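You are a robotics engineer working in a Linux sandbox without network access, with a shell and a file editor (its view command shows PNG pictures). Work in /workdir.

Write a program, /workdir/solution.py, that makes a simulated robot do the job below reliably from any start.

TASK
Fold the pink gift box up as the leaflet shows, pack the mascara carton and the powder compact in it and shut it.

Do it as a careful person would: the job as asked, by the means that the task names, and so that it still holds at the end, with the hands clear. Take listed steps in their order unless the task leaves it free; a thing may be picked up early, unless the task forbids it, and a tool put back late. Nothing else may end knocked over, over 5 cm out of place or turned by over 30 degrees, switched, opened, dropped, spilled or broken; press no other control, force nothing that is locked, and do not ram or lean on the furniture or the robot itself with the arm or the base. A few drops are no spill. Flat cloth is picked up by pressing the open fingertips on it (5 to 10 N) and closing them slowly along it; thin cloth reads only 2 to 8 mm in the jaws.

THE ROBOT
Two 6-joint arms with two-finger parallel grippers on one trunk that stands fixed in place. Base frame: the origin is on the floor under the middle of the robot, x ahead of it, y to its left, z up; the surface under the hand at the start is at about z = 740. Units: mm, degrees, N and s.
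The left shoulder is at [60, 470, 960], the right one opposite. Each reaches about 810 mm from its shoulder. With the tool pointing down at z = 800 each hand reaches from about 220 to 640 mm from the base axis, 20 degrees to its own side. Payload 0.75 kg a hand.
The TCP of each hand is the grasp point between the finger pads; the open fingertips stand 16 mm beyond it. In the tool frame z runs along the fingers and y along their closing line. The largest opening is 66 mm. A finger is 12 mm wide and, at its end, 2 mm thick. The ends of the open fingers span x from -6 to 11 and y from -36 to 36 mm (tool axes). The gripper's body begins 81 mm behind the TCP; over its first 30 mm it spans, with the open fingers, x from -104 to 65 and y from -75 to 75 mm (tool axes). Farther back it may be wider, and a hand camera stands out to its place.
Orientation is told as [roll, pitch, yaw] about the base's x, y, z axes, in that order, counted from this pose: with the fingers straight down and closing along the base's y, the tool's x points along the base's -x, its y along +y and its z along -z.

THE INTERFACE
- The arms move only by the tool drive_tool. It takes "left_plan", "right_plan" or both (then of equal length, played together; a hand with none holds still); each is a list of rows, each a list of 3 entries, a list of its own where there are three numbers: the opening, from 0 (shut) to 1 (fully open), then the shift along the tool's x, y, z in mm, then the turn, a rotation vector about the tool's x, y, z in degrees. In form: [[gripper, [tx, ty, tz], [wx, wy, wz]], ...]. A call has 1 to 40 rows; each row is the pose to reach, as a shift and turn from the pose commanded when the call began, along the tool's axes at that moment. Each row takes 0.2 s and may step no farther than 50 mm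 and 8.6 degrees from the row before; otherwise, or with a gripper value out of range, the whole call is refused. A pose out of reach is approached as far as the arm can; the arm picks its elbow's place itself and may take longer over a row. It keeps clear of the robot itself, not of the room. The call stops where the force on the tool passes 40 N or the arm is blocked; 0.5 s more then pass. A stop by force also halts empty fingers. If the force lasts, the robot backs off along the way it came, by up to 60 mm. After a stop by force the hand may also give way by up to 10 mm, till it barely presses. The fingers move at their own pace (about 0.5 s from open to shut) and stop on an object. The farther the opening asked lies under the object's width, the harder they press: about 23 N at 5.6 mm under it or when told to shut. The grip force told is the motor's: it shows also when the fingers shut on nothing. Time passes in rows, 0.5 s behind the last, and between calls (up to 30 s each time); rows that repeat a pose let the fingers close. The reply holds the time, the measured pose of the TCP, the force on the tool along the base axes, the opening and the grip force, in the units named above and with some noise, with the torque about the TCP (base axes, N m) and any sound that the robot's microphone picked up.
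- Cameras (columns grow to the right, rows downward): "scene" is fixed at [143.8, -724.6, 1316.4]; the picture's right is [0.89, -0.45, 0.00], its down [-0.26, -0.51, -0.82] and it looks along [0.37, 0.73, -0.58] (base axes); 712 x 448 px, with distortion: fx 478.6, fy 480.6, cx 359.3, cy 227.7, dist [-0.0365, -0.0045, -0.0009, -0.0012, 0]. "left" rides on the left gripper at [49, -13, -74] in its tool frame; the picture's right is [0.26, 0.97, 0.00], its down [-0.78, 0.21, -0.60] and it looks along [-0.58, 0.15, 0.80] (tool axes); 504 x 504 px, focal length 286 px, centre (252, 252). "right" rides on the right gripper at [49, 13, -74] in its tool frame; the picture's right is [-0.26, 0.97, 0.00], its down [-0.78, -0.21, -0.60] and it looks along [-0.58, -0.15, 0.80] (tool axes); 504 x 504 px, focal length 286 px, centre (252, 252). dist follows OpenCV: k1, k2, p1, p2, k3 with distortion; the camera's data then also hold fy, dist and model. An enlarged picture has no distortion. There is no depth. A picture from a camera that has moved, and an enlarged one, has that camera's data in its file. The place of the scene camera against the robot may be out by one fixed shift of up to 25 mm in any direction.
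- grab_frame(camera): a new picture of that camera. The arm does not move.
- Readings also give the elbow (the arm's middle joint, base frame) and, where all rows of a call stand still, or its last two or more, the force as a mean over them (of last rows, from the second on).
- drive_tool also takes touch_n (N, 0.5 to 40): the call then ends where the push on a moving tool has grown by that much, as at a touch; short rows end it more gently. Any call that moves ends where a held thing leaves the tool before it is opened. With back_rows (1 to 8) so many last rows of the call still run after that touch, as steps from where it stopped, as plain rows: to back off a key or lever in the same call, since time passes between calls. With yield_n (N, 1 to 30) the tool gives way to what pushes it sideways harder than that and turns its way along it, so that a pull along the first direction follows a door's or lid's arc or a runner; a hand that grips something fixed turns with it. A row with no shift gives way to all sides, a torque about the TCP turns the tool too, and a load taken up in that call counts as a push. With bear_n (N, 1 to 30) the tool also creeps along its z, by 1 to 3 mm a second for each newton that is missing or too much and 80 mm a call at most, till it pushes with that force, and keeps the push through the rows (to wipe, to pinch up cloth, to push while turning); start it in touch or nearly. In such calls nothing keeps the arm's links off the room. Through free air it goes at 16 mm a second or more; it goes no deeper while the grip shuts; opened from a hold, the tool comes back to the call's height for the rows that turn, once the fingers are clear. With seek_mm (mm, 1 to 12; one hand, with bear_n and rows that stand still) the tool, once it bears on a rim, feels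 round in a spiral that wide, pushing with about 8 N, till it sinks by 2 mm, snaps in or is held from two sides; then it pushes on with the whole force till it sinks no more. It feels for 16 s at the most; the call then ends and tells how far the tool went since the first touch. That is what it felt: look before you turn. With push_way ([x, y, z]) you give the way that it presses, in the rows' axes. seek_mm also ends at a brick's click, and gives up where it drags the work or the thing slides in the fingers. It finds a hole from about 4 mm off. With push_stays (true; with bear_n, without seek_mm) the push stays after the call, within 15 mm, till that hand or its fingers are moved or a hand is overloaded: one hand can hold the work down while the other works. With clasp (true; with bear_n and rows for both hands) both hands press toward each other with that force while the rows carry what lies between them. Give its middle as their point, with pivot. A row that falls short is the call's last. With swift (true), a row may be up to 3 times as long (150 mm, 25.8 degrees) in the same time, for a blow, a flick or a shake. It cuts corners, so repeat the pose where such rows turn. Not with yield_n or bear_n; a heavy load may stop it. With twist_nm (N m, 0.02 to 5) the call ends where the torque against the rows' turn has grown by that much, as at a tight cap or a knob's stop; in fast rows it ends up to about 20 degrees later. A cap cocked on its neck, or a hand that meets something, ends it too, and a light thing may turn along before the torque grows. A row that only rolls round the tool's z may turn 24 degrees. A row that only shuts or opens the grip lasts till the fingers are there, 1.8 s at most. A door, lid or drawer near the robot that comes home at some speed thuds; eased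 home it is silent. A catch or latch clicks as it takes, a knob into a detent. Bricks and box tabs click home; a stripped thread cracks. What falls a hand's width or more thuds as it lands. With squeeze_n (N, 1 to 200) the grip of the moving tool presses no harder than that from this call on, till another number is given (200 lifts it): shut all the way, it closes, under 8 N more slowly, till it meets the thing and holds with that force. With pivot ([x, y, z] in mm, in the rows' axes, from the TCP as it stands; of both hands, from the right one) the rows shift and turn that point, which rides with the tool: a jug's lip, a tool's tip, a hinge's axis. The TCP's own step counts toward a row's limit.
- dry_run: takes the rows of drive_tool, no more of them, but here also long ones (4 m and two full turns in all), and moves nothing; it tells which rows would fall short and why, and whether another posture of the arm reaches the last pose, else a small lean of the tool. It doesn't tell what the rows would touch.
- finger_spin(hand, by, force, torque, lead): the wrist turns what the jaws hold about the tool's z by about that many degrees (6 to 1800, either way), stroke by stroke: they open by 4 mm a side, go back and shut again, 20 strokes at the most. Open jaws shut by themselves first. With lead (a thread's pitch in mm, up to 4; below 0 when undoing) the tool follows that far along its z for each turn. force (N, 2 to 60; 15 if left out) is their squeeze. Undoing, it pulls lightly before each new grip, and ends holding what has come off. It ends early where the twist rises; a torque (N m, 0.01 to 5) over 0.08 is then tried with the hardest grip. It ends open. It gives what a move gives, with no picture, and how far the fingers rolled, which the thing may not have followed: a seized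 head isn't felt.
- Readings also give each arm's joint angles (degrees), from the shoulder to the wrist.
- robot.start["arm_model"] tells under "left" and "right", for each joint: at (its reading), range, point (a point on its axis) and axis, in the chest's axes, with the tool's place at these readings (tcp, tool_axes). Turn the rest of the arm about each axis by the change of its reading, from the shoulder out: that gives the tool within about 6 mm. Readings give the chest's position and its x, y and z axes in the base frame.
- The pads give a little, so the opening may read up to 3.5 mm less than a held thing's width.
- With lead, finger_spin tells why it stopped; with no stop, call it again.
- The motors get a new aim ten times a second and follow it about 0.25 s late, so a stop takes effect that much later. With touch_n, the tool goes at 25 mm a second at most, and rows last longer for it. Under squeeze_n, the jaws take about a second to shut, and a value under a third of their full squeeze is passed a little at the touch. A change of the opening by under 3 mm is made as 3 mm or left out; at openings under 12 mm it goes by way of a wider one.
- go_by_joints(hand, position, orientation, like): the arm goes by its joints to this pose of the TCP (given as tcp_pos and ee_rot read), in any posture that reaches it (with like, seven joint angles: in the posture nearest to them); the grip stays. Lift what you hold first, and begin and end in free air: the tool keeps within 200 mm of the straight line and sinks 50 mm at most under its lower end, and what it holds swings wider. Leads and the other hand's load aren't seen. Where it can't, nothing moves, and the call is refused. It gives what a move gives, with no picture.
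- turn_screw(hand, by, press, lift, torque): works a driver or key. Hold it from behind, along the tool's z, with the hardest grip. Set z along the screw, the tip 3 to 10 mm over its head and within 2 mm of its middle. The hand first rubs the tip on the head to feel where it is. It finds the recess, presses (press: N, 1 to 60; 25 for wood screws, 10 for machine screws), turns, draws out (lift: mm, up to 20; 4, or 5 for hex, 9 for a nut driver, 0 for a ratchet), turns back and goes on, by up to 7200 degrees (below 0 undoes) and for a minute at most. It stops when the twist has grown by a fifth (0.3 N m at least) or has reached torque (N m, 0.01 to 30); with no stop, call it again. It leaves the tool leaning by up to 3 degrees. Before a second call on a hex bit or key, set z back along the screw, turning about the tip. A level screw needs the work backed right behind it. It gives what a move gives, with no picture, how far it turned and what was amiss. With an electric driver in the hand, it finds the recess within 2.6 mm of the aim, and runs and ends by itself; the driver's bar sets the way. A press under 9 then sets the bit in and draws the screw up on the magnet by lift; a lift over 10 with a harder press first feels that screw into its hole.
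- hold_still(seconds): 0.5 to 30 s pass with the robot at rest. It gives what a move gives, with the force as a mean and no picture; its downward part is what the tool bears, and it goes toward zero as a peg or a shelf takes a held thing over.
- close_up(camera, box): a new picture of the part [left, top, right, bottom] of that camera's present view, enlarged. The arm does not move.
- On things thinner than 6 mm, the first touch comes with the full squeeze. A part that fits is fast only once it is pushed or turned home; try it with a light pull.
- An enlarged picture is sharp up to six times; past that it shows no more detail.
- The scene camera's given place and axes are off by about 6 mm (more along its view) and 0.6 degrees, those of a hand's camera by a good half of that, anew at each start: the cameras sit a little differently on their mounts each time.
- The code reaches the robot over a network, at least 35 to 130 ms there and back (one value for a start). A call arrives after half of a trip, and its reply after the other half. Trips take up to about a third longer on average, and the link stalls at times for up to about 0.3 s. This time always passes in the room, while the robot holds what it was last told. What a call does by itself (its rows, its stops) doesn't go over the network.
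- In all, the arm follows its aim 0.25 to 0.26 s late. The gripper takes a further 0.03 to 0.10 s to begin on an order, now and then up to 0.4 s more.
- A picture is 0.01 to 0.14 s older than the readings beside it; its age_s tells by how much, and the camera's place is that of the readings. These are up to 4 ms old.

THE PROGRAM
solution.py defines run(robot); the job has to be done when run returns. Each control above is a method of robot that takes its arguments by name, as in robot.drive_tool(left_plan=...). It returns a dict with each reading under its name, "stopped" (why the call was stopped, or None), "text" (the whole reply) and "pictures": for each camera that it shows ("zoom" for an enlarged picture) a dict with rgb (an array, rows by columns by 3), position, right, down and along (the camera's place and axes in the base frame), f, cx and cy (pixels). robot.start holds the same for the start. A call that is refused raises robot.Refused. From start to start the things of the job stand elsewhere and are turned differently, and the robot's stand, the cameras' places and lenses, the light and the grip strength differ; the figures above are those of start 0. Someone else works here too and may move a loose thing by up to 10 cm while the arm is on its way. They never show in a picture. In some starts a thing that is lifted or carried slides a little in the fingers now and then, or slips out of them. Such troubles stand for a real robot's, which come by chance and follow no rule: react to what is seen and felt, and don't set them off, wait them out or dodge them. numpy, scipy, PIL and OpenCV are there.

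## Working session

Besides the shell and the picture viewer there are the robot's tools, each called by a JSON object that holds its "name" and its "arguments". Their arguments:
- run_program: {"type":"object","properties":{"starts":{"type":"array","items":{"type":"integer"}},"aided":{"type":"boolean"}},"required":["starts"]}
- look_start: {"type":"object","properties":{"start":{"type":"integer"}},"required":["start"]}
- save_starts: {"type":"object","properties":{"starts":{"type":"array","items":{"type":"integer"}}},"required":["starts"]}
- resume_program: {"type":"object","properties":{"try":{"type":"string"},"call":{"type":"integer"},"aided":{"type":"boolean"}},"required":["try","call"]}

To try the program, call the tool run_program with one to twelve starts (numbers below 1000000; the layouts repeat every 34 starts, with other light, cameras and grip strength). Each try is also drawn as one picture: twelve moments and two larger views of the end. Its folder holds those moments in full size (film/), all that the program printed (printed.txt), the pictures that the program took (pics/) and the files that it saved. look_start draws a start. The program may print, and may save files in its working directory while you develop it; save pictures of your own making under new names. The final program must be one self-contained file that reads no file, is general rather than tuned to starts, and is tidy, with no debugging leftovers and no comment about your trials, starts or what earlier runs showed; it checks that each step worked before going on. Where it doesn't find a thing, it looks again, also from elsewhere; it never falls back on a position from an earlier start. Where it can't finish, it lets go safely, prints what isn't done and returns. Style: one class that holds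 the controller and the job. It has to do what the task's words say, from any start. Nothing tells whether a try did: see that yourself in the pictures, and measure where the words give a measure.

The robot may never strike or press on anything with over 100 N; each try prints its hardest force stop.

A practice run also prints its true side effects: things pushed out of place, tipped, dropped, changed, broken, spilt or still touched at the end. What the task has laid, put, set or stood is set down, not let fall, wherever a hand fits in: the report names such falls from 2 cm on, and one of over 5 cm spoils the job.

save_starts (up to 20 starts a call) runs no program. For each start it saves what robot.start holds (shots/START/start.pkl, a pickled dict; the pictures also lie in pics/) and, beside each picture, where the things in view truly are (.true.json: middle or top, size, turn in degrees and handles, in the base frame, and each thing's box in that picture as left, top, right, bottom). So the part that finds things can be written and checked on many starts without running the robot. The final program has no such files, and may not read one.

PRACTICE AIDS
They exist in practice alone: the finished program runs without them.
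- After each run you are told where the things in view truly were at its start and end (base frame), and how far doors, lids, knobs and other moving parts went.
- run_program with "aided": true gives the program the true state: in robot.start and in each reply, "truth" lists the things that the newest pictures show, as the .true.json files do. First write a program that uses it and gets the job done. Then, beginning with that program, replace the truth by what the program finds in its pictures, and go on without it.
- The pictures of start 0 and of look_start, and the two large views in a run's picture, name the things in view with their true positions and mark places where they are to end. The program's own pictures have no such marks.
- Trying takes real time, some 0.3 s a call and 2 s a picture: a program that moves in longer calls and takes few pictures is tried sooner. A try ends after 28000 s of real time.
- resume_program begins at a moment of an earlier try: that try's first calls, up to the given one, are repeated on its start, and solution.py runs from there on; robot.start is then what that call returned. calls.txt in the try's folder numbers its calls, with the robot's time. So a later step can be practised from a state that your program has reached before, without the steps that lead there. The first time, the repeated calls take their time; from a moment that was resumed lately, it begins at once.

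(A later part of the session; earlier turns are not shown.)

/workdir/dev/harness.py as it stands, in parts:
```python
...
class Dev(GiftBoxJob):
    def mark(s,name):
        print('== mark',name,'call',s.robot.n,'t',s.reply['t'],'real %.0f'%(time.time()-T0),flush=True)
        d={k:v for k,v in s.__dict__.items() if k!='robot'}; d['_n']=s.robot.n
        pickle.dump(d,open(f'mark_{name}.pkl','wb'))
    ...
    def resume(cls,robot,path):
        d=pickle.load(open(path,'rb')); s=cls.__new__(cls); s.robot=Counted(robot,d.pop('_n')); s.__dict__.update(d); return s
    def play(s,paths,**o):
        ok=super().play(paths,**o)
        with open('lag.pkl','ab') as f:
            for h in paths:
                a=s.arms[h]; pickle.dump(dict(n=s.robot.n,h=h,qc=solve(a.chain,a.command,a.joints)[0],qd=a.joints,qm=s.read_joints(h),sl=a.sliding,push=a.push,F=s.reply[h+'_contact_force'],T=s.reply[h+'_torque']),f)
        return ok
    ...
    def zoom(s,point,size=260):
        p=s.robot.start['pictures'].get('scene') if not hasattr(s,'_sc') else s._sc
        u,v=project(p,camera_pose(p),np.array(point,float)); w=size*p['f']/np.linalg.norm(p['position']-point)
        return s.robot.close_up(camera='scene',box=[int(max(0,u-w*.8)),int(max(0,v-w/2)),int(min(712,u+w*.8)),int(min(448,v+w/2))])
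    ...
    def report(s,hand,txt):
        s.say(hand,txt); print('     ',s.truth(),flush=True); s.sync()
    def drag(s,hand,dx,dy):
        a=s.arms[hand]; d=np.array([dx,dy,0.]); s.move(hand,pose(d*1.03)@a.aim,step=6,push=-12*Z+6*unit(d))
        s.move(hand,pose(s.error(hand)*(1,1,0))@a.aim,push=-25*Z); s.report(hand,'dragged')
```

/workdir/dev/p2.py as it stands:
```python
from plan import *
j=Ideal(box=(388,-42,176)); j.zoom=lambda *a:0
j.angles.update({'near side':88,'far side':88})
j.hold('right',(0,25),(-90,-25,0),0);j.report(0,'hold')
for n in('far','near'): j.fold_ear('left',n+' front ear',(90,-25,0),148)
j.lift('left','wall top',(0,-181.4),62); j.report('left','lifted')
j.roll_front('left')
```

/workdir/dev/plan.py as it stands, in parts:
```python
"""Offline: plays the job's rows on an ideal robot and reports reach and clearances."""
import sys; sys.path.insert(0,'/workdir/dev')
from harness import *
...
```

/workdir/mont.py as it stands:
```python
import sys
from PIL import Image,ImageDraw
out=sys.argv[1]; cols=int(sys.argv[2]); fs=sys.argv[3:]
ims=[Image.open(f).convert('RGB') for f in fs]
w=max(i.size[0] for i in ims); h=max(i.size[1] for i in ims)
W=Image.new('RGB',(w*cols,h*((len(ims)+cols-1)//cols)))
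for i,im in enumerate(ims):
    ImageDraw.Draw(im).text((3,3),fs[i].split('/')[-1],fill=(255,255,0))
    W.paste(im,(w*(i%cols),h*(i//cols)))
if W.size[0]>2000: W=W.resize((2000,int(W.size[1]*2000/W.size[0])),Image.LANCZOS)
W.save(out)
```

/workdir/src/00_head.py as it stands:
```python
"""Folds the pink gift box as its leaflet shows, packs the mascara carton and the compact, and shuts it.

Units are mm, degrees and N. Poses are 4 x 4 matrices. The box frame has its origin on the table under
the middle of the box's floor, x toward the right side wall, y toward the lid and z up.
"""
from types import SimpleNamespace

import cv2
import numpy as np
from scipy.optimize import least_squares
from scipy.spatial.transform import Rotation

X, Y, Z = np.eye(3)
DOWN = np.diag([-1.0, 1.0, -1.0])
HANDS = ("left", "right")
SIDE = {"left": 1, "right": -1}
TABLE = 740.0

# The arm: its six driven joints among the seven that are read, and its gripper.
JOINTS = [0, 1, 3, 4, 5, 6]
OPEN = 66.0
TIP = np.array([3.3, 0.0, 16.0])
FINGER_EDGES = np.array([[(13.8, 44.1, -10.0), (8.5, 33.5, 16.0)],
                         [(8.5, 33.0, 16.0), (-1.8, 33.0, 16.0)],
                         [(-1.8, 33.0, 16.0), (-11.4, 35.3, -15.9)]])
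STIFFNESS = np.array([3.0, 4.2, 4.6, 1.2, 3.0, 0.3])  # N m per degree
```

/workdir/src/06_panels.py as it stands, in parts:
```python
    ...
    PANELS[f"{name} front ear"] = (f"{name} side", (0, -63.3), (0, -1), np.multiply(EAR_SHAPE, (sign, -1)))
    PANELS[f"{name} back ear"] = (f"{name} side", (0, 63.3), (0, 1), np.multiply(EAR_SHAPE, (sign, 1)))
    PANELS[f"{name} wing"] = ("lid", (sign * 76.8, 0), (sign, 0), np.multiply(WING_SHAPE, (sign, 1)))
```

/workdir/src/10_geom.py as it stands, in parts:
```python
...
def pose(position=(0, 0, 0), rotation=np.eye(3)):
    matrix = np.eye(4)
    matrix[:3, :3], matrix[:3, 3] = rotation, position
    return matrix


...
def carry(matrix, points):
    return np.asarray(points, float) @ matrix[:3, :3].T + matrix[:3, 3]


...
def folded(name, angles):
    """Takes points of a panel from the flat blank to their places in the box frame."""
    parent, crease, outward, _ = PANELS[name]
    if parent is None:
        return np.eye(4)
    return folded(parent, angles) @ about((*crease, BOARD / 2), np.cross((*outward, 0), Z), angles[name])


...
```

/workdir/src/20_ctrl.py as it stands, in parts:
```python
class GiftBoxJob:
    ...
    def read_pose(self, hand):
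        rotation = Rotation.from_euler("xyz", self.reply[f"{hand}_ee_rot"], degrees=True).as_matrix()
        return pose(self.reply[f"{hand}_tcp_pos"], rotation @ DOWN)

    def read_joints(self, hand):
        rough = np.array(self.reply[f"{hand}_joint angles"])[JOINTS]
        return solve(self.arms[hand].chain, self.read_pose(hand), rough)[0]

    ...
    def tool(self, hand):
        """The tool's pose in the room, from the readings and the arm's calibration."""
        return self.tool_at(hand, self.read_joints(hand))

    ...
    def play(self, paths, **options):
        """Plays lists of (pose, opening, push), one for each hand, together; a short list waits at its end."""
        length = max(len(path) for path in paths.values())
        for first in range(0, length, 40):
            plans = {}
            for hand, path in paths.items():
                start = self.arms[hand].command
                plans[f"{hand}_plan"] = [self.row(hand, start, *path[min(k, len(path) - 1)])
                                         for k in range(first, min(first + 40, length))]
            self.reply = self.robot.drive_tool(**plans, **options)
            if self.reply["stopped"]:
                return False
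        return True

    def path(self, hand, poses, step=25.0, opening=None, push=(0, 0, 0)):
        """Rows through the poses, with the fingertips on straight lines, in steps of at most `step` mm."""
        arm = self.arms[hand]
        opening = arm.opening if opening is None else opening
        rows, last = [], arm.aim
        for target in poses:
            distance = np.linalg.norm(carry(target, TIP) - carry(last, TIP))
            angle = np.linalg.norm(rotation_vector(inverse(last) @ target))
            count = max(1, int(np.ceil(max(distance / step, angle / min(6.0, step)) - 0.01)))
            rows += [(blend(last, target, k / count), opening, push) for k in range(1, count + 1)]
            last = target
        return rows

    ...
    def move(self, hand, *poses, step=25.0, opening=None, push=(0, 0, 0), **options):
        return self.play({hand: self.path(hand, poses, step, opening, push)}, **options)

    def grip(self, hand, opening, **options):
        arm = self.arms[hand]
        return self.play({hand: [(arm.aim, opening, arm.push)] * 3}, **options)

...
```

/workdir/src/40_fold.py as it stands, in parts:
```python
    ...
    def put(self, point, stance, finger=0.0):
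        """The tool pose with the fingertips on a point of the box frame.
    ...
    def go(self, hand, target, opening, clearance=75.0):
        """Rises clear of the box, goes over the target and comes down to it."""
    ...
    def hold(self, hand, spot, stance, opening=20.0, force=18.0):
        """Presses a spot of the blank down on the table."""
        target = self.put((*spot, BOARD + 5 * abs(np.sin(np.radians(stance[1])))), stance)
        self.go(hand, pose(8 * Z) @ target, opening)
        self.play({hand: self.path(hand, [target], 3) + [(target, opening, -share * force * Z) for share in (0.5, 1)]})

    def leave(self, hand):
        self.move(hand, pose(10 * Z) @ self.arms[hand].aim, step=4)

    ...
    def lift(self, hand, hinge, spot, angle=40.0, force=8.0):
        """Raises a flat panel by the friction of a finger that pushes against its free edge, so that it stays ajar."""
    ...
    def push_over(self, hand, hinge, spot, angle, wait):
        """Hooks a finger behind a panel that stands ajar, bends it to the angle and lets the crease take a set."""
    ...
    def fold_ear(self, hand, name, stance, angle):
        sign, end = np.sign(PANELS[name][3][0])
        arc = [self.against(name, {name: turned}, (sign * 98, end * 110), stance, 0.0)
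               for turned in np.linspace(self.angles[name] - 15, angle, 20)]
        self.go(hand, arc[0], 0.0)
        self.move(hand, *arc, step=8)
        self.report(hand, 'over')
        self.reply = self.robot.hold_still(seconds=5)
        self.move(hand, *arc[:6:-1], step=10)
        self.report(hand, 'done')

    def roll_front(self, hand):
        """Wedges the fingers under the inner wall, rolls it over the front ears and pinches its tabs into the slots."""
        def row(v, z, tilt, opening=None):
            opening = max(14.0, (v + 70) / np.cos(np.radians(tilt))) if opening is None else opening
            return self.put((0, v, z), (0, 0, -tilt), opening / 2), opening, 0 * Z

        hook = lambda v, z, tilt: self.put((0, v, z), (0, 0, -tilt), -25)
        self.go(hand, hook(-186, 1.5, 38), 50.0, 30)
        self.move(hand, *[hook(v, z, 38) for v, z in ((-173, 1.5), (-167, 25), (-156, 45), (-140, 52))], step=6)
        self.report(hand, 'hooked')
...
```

View /workdir/pics/m.png

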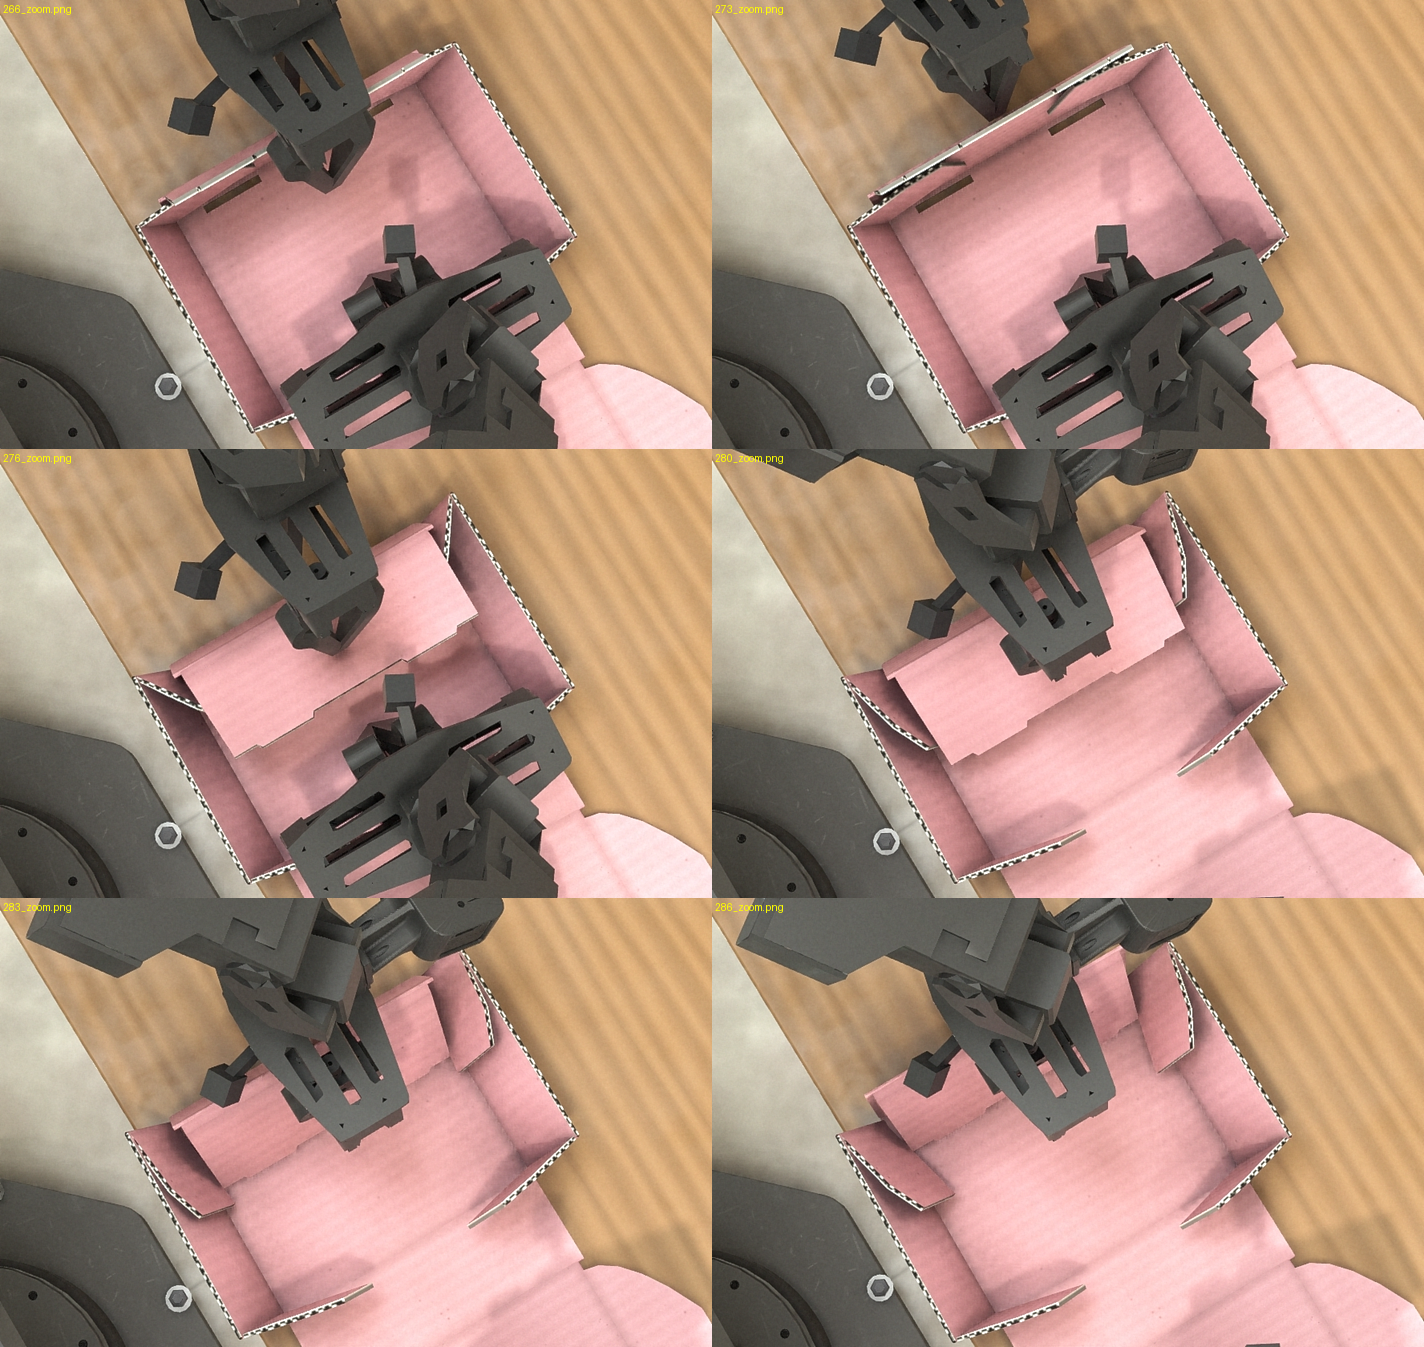

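```bash
cd /workdir; python3 - <<'E'
s=open('src/20_ctrl.py').read()
old=s[s.index('        length = max(len(path) for path in paths.values())'):s.index('    def path(self')]
new='''        first, length = 0, max(len(path) for path in paths.values())
        while first < length:
            plans, last = {}, min(first + 40, length)
            for hand, path in paths.items():
                start = self.arms[hand].command
                plans[f"{hand}_plan"] = [self.row(hand, start, *path[min(k, len(path) - 1)]) for k in range(first, last)]
            self.reply = self.robot.drive_tool(**plans, **options)
            if self.reply["stopped"]:
                for hand in paths:
                    self.adopt(hand)
                if "left the tool" not in self.reply["stopped"]:
                    return False
                last = first + int(re.search(r"row (\\d+)", self.reply["stopped"])[1])
            first = last
        return True

    def adopt(self, hand):
        """After a stop the robot takes the measured pose as its command."""
        arm = self.arms[hand]
        arm.command, arm.joints, arm.aim = self.read_pose(hand), self.read_joints(hand), self.tool(hand)
        arm.strain, arm.push = np.zeros(6), np.zeros(3)

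'''
open('src/20_ctrl.py','w').write(s.replace(old,new))
s=open('src/00_head.py').read()
open('src/00_head.py','w').write(s.replace('from types import','import re\nfrom types import'))
s=open('src/40_fold.py').read()
s=s.replace("(sign * 98, end * 110)","(sign * 104, end * 110)")
a=s.index("    def roll_front")
s=s[:a]+'''    def raise_front(self, hand):
        hook = lambda v, z, tilt: self.put((0, v, z), (0, 0, -tilt), -25)
        self.go(hand, hook(-186, 1.5, 38), 50.0, 30)
        self.move(hand, *[hook(v, z, 38) for v, z in ((-173, 1.5), (-167, 25), (-156, 45), (-140, 52))], step=6)
        self.move(hand, *[hook(-66.6 - 46 * np.cos(np.radians(a)) - 1.5, 46 * np.sin(np.radians(a)), np.interp(a, (45, 92), (38, 28))) for a in range(45, 95, 7)], step=6)
        self.report(hand, 'wall up')
        self.reply = self.robot.hold_still(seconds=4)
        self.move(hand, hook(-90, 42, 30), hook(-112, 32, 35), hook(-150, 60, 35), hook(-185, 100, 35), step=12)
        self.report(hand, 'let go')

    def roll_front(self, hand, lean=82, radius=45):
        """Rolls the inner wall over the front ears and pinches its tabs into the slots."""
        def row(wall, curl, tilt, opening=None):
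            angles = {**self.angles, "front wall": wall, "wall top": 0.7 * curl - 0.2 * max(0, curl - 90) * 2, "inner wall": 0.3 * curl + 0.4 * max(0, curl - 90)}
            tip = carry(folded("inner wall", angles), (0, -121.6 - radius, -1))
            if opening is None:
                slope = np.radians(wall)
                opening = (tip[1] + 69 + tip[2] / np.tan(slope)) / (np.cos(np.radians(tilt)) + np.sin(np.radians(tilt)) / np.tan(slope))
                opening = float(np.clip(opening, 14, OPEN))
            return self.put(tip, (0, 0, -tilt), opening / 2), opening, 0 * Z

        curl = self.angles["wall top"] + self.angles["inner wall"]
        self.move(hand, row(35, curl, 45, 14)[0], opening=14, step=15)
        self.play({hand: [row(wall, np.interp(wall, (50, lean), (curl, 35)), np.interp(wall, (40, lean), (45, 30)), 14) for wall in np.linspace(38, lean, 12)]})
        self.report(hand, 'up again')
        for part in (range(40, 75, 6), range(76, 107, 6)):
            self.play({hand: [row(lean, curl, 25) for curl in part]})
            self.report(hand, 'over'); self.zoom(self.box[:3, 3])
        self.mark('over')
        other = HANDS[hand == 'left']
        self.move(other, pose(90 * Z) @ self.arms[other].aim, self.put((0, 150, 90), (-90, -25, 0)), step=12)
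        for part in (range(110, 131, 5), range(135, 156, 5), range(160, 176, 5)):
            self.play({hand: [row(np.interp(curl, (106, 150), (lean, 89)), curl, np.interp(curl, (106, 170), (25, 0))) for curl in part]})
            self.report(hand, 'down'); self.zoom(self.box[:3, 3])
        self.grip(hand, 0.0)
        self.report(hand, 'pinched'); self.zoom(self.box[:3, 3])
        self.grip(hand, 26.0)
        self.report(hand, 'open')
'''
open('src/40_fold.py','w').write(s)
E
cat > solution.py <<'E'
import sys; sys.path.insert(0,'/workdir/dev')
from harness import *
def run(robot):
    j=Dev.resume(robot,'/workdir/runs/023_start31/mark_a.pkl')
    j.push_over('right','far side',(-136.4,50),143,5); j.go('right',j.put((60,60,90),(-90,0,0)),66); j.mark('far')
    j.drag('left',12,30)
    j.lift('right','near side',(136.4,50)); j.report('right','lifted')
    j.push_over('right','near side',(136.4,50),137,5); j.mark('near')
    for n in('far','near'): j.fold_ear('right',n+' back ear',(-90,-22,0),110)
    j.mark('back')
    j.go('right',j.put((0,120,90),(-90,-22,0)),0)
    j.drag('left',-8,35)
    j.leave('left'); j.go('left',j.put((0,-120,90),(90,-22,0)),0)
    j.hold('right',(0,25),(-90,-25,0),0,22); j.report('right','hold')
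    for n in('far','near'): j.fold_ear('left',n+' front ear',(90,-25,0),115)
    j.mark('ears')
    j.lift('left','wall top',(0,-181.4),62); j.report('left','lifted'); j.zoom(j.box[:3,3])
    j.raise_front('left')
    j.mark('wall')
    j.roll_front('left')
    j.mark('rolled')
E
cd dev; sed -i "s/:88,/:78,/; s/:88}/:78}/; s/^j.roll_front.*/j.raise_front('left'); j.angles.update({'wall top':12,'inner wall':5}); j.roll_front('left')/" p2.py; python3 p2.py 2>&1 | grep -v low
```

```text
hold jstep=-6r reach=150r range=31r2 j5=30r hands=323[  75. -292.  274.] body z=51r platform=136r leaflet x=-432r
over jstep=-5l reach=34l range=12l2 j5=46l hands=24[-46.  -8. 127.] body z=63l platform=158l leaflet x=-563l
done jstep=-3l reach=40l range=14l2 j5=46l hands=23[-50.  -4. 126.] body z=75l platform=190l leaflet x=-505l
over jstep=-5l reach=81l range=24l2 j5=23l hands=24[ 20.  -8. 127.] body z=63l platform=35l leaflet x=-500l
done jstep=-3l reach=120l range=29l2 j5=31l hands=23[ 24.  -4. 126.] body z=75l platform=91l leaflet x=-398l
lifted jstep=-39l reach=50l range=28l2 j5=32l hands=70[-33. -53. 150.] body z=80l platform=93l leaflet x=-472l
wall up jstep=-7l reach=95l range=28l2 j5=37l hands=25[-13. -23.  99.] body z=37l platform=162l leaflet x=-483l
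let go jstep=-6l reach=102l range=29l2 j5=37l hands=34[-13. -32.  98.] body z=78l platform=166l leaflet x=-463l
up again jstep=-7l reach=110l range=34l2 j5=41l hands=66[  0. -64.  99.] body z=72l platform=172l leaflet x=-468l
over jstep=-7l reach=96l range=30l2 j5=46l hands=42[ -0. -39.  98.] body z=120l platform=171l leaflet x=-447l
over jstep=-1l reach=94l range=27l2 j5=44l hands=34[  6. -31. 100.] body z=95l platform=165l leaflet x=-456l
== over 
down jstep=-3l reach=71l range=23l2 j5=31r hands=22[-33. -20. 154.] body z=63r platform=136r leaflet x=-458l
down jstep=-2l reach=48l range=17l2 j5=54l hands=127[-33.   7. 146.] body z=94l platform=159l leaflet x=-458l
down jstep=-2l reach=35l range=14l2 j5=65l hands=123[-33.  15. 136.] body z=98l platform=158l leaflet x=-458l
pinched jstep=-0l reach=36l range=14l2 j5=69l hands=125[-33.  13. 135.] body z=97l platform=159l leaflet x=-458l
open jstep=-0l reach=36l range=14l2 j5=69l hands=125[-33.  13. 135.] body z=97l platform=159l leaflet x=-458l
```

{"name": "resume_program", "arguments": {"try": "023_start31", "call": 126, "aided": true}}

```text
start 31: the program ran to its end; ended at 329 s after 125 calls; force stops 0; side effects: none; picture: runs/028_start31/film.png
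truly, at the start (base frame, mm): pink gift box middle [386.0, -6.0, 741.0], turned -179.0 degrees; mascara carton middle [551.0, 197.0, 749.0], turned 11.0 degrees; pink gift box inside top [386.0, -8.0, 743.0], turned -179.0 degrees; powder compact middle [409.0, 224.0, 749.0], turned 161.0 degrees; pink gift box inner wall middle [383.0, 149.0, 741.0], turned to -0.0 degrees (shut 90.0, open 0.0); pink gift box wall top middle [383.0, 119.0, 741.0], turned to -0.0 degrees (shut 90.0, open 0.0); pink gift box front wall middle [384.0, 88.0, 741.0], turned to -0.0 degrees (shut 90.0, open 0.0); pink gift box back wall middle [388.0, -100.0, 741.0], turned to -0.0 degrees (shut 90.0, open 0.0); pink gift box right side middle [277.0, -8.0, 741.0], turned to -0.0 degrees (shut 90.0, open 0.0); pink gift box right back ear middle [279.0, -101.0, 741.0], turned to 0.0 degrees (shut 90.0, open 0.0); pink gift box right front ear middle [275.0, 84.0, 741.0], turned to -0.0 degrees (shut 90.0, open 0.0); pink gift box left front ear middle [493.0, 89.0, 741.0], turned to -0.0 degrees (shut 90.0, open 0.0); pink gift box lid middle [390.0, -189.0, 741.0], turned to -0.0 degrees (shut 90.0, open 0.0); pink gift box left side middle [495.0, -4.0, 741.0], turned to -0.0 degrees (shut 90.0, open 0.0); pink gift box left back ear middle [497.0, -96.0, 741.0], turned to 0.0 degrees (shut 90.0, open 0.0); pink gift box right lid wing middle [292.0, -194.0, 741.0], turned to 0.0 degrees (shut 90.0, open 0.0)
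truly, at the end (base frame, mm): pink gift box middle [388.0, -40.0, 742.0], turned 180.0 degrees; mascara carton middle [551.0, 197.0, 749.0], turned 11.0 degrees; pink gift box inside top [388.0, -42.0, 743.0], turned 180.0 degrees; powder compact middle [409.0, 224.0, 749.0], turned 161.0 degrees; pink gift box front wall middle [389.0, 54.0, 742.0], turned to 0.0 degrees (shut 90.0, open 0.0); pink gift box left front ear middle [453.0, 35.0, 776.0], turned to 65.1 degrees (shut 90.0, open 0.0); pink gift box right front ear middle [324.0, 36.0, 776.0], turned to 64.5 degrees (shut 90.0, open 0.0); pink gift box wall top middle [389.0, 85.0, 742.0], turned to 0.6 degrees (shut 90.0, open 0.0); pink gift box inner wall middle [389.0, 116.0, 742.0], turned to -0.3 degrees (shut 90.0, open 0.0); pink gift box lid middle [387.0, -223.0, 742.0], turned to -0.0 degrees (shut 90.0, open 0.0); pink gift box left side middle [478.0, -40.0, 768.0], turned to 71.7 degrees (shut 90.0, open 0.0); pink gift box right side middle [298.0, -39.0, 768.0], turned to 72.9 degrees (shut 90.0, open 0.0); pink gift box back wall middle [387.0, -134.0, 742.0], turned to -0.0 degrees (shut 90.0, open 0.0); pink gift box left back ear middle [453.0, -117.0, 776.0], turned to 61.9 degrees (shut 90.0, open 0.0); pink gift box right back ear middle [323.0, -116.0, 775.0], turned to 62.4 degrees (shut 90.0, open 0.0); pink gift box left lid wing middle [484.0, -227.0, 742.0], turned to 0.0 degrees (shut 90.0, open 0.0)
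truly, parts that move: pink gift box inner wall turns from 90 (shut) to 0 (open) degrees: -0 at the start, -0.6 to -0 on the way, -0.3 at the end; pink gift box wall top turns from 90 (shut) to 0 (open) degrees: -0 at the start, -0 to 0.6 on the way, 0.6 at the end; pink gift box front wall turns from 90 (shut) to 0 (open) degrees: -0 at the start, -0 to 0.7 on the way, 0 at the end; pink gift box back wall turns from 90 (shut) to 0 (open) degrees: -0 at the start, -0 to -0 on the way, -0 at the end; pink gift box right side turns from 90 (shut) to 0 (open) degrees: -0 at the start, -0 to 133.2 on the way, 72.9 at the end; pink gift box right back ear turns from 90 (shut) to 0 (open) degrees: 0 at the start, 0 to 109 on the way, 62.4 at the end; pink gift box right front ear turns from 90 (shut) to 0 (open) degrees: -0 at the start, -0 to 112.2 on the way, 64.5 at the end; pink gift box left front ear turns from 90 (shut) to 0 (open) degrees: -0 at the start, -0 to 113.1 on the way, 65.1 at the end
x [389.0, -38.0, 741.0] 180.0 tilt 0
206 left done tip [  78.4 -112.7   25.6] err [ 0.6 -0.5 -0.4] F [-6.4  5.  -3.8] w 0.0
      lbe=62.0 lfe=65.1 ls=71.7 rbe=62.4 rfe=64.6 rs=72.9 box [388.0, -38.0, 741.0] 180.0 tilt 0
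== mark ears call 207 t 272.7 real 168
   low [0.8 1.2 0.4]
216 left lifted tip [  -0.4 -158.4   29.1] err [-0.4  0.2  1.2] F [-3.1  3.7 -2.7] w 65.9
      fw=0.7 iw=-0.6 lbe=61.9 lfe=65.1 ls=71.7 rbe=62.4 rfe=64.5 rs=72.9 box [389.0, -39.0, 741.0] 180.0 tilt 0
223 left wall up tip [  0.5 -42.1  58.3] err [0.5 0.8 0.7] F [ 5.8 -7.   1. ] w 49.9
      lbe=61.9 lfe=65.1 ls=71.7 rbe=62.4 rfe=64.5 rs=72.9 wt=0.6 box [389.0, -39.0, 741.0] 180.0 tilt 0
226 left let go tip [  -0.1 -164.2  113.6] err [-0.1  0.3 -0.8] F [-5.9  4.6 -3.3] w 49.9
      lbe=61.9 lfe=65.1 ls=71.7 rbe=62.4 rfe=64.5 rs=72.9 wt=0.6 box [389.0, -39.0, 741.0] 180.0 tilt 0
== mark wall call 227 t 308.0 real 206
229 left up again tip [  0.8 -63.8  95.2] err [ 0.8 -0.5  1.1] F [ 5.5 -5.4  0.2] w 14.0
      lbe=61.9 lfe=65.1 ls=71.7 rbe=62.4 rfe=64.5 rs=72.9 wt=0.6 box [389.0, -39.0, 741.0] 180.0 tilt 0
231 left over tip [ -0.  -55.9  73.3] err [-0.   1.6  1.6] F [ 6.3 -5.6  1.5] w 45.6
      lbe=61.9 lfe=65.1 ls=71.7 rbe=62.4 rfe=64.5 rs=72.9 wt=0.6 box [389.0, -39.0, 741.0] 180.0 tilt 0
234 left over tip [ -0.2 -51.   47.5] err [-0.2  1.2  1.2] F [ 4.3 -4.8  2. ] w 48.8
      lbe=61.9 lfe=65.1 ls=71.7 rbe=62.4 rfe=64.5 rs=72.9 wt=0.6 box [389.0, -39.0, 741.0] 180.0 tilt 0
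== mark over call 236 t 316.8 real 217
238 left down tip [  1.2 -50.9  32.9] err [1.2 0.5 0.2] F [ 7.  -6.5  2.1] w 39.8
      lbe=61.9 lfe=65.1 ls=71.7 rbe=62.4 rfe=64.5 rs=72.9 wt=0.6 box [388.0, -40.0, 742.0] 180.0 tilt 0
241 left down tip [ -0.6 -56.   24.1] err [-0.6 -0.3  1.3] F [ 4.9 -8.3  1.8] w 27.7
      lbe=61.9 lfe=65.1 ls=71.7 rbe=62.4 rfe=64.5 rs=72.9 wt=0.6 box [388.0, -40.0, 742.0] 180.0 tilt 0
244 left down tip [ -1.4 -61.4  22.8] err [-1.4  0.4  3.8] F [-7.3  9.2 -2.9] w 15.2
      lbe=61.9 lfe=65.1 ls=71.7 rbe=62.4 rfe=64.5 rs=72.9 wt=0.6 box [388.0, -40.0, 742.0] 180.0 tilt 0
247 left pinched tip [ -0.9 -62.2  22. ] err [-0.9 -0.4  3. ] F [-4.9  8.1 -2.7] w 0.0
      lbe=61.9 lfe=65.1 ls=71.7 rbe=62.4 rfe=64.5 rs=72.9 wt=0.6 box [388.0, -40.0, 742.0] 180.0 tilt 0
250 left open tip [ -0.9 -62.2  22. ] err [-0.9 -0.4  3. ] F [-3.8  4.1 -2.9] w 26.1
      lbe=61.9 lfe=65.1 ls=71.7 rbe=62.4 rfe=64.5 rs=72.9 wt=0.6 box [388.0, -40.0, 742.0] 180.0 tilt 0
== mark rolled call 251 t 329.4 real 228
```

```bash
cd /workdir; grep -v tip runs/028_start31/printed.txt | head -24; cd runs/028_start31/pics; python3 /workdir/mont.py /workdir/pics/m.png 2 $(ls *zoom.png | tail -6)
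```

```text
      ls=131.3 box [382.0, -106.0, 741.0] 179.0 tilt 0
      ls=83.3 box [382.0, -106.0, 741.0] 179.0 tilt 0
== mark far call 138 t 151.5 real 25
      ls=75.5 box [396.0, -74.0, 741.0] 179.0 tilt 0
   low [-0.8  1.7 -0.9]
      ls=75.5 rs=13.0 box [396.0, -74.0, 741.0] 179.0 tilt 0
      ls=75.5 rs=132.9 box [396.0, -74.0, 741.0] 179.0 tilt 0
      ls=75.5 rs=77.4 box [396.0, -74.0, 741.0] 179.0 tilt 0
== mark near call 160 t 182.7 real 64
      lbe=108.2 ls=72.8 rs=77.2 box [396.0, -74.0, 741.0] 179.0 tilt 0
      lbe=62.2 ls=72.8 rs=77.2 box [396.0, -74.0, 741.0] 179.0 tilt 0
      lbe=62.2 ls=72.8 rbe=108.7 rs=73.7 box [396.0, -74.0, 741.0] 179.0 tilt 0
      lbe=62.2 ls=72.8 rbe=62.6 rs=73.7 box [396.0, -74.0, 741.0] 179.0 tilt 0
== mark back call 176 t 219.6 real 109
      lbe=62.0 ls=72.8 rbe=62.4 rs=73.6 box [389.0, -39.0, 741.0] 180.0 tilt 0
      lbe=62.0 ls=72.8 rbe=62.4 rs=73.6 box [389.0, -38.0, 741.0] 180.0 tilt 0
      lbe=62.0 lfe=113.0 ls=71.8 rbe=62.4 rs=73.6 box [389.0, -38.0, 741.0] 180.0 tilt 0
      lbe=62.0 lfe=65.1 ls=71.7 rbe=62.4 rs=73.6 box [389.0, -38.0, 741.0] 180.0 tilt 0
      lbe=62.0 lfe=65.1 ls=71.7 rbe=62.4 rfe=112.0 rs=72.9 box [389.0, -38.0, 741.0] 180.0 tilt 0
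      lbe=62.0 lfe=65.1 ls=71.7 rbe=62.4 rfe=64.6 rs=72.9 box [388.0, -38.0, 741.0] 180.0 tilt 0
== mark ears call 207 t 272.7 real 168
   low [0.8 1.2 0.4]
      fw=0.7 iw=-0.6 lbe=61.9 lfe=65.1 ls=71.7 rbe=62.4 rfe=64.5 rs=72.9 box [389.0, -39.0, 741.0] 180.0 tilt 0
      lbe=61.9 lfe=65.1 ls=71.7 rbe=62.4 rfe=64.5 rs=72.9 wt=0.6 box [389.0, -39.0, 741.0] 180.0 tilt 0
```

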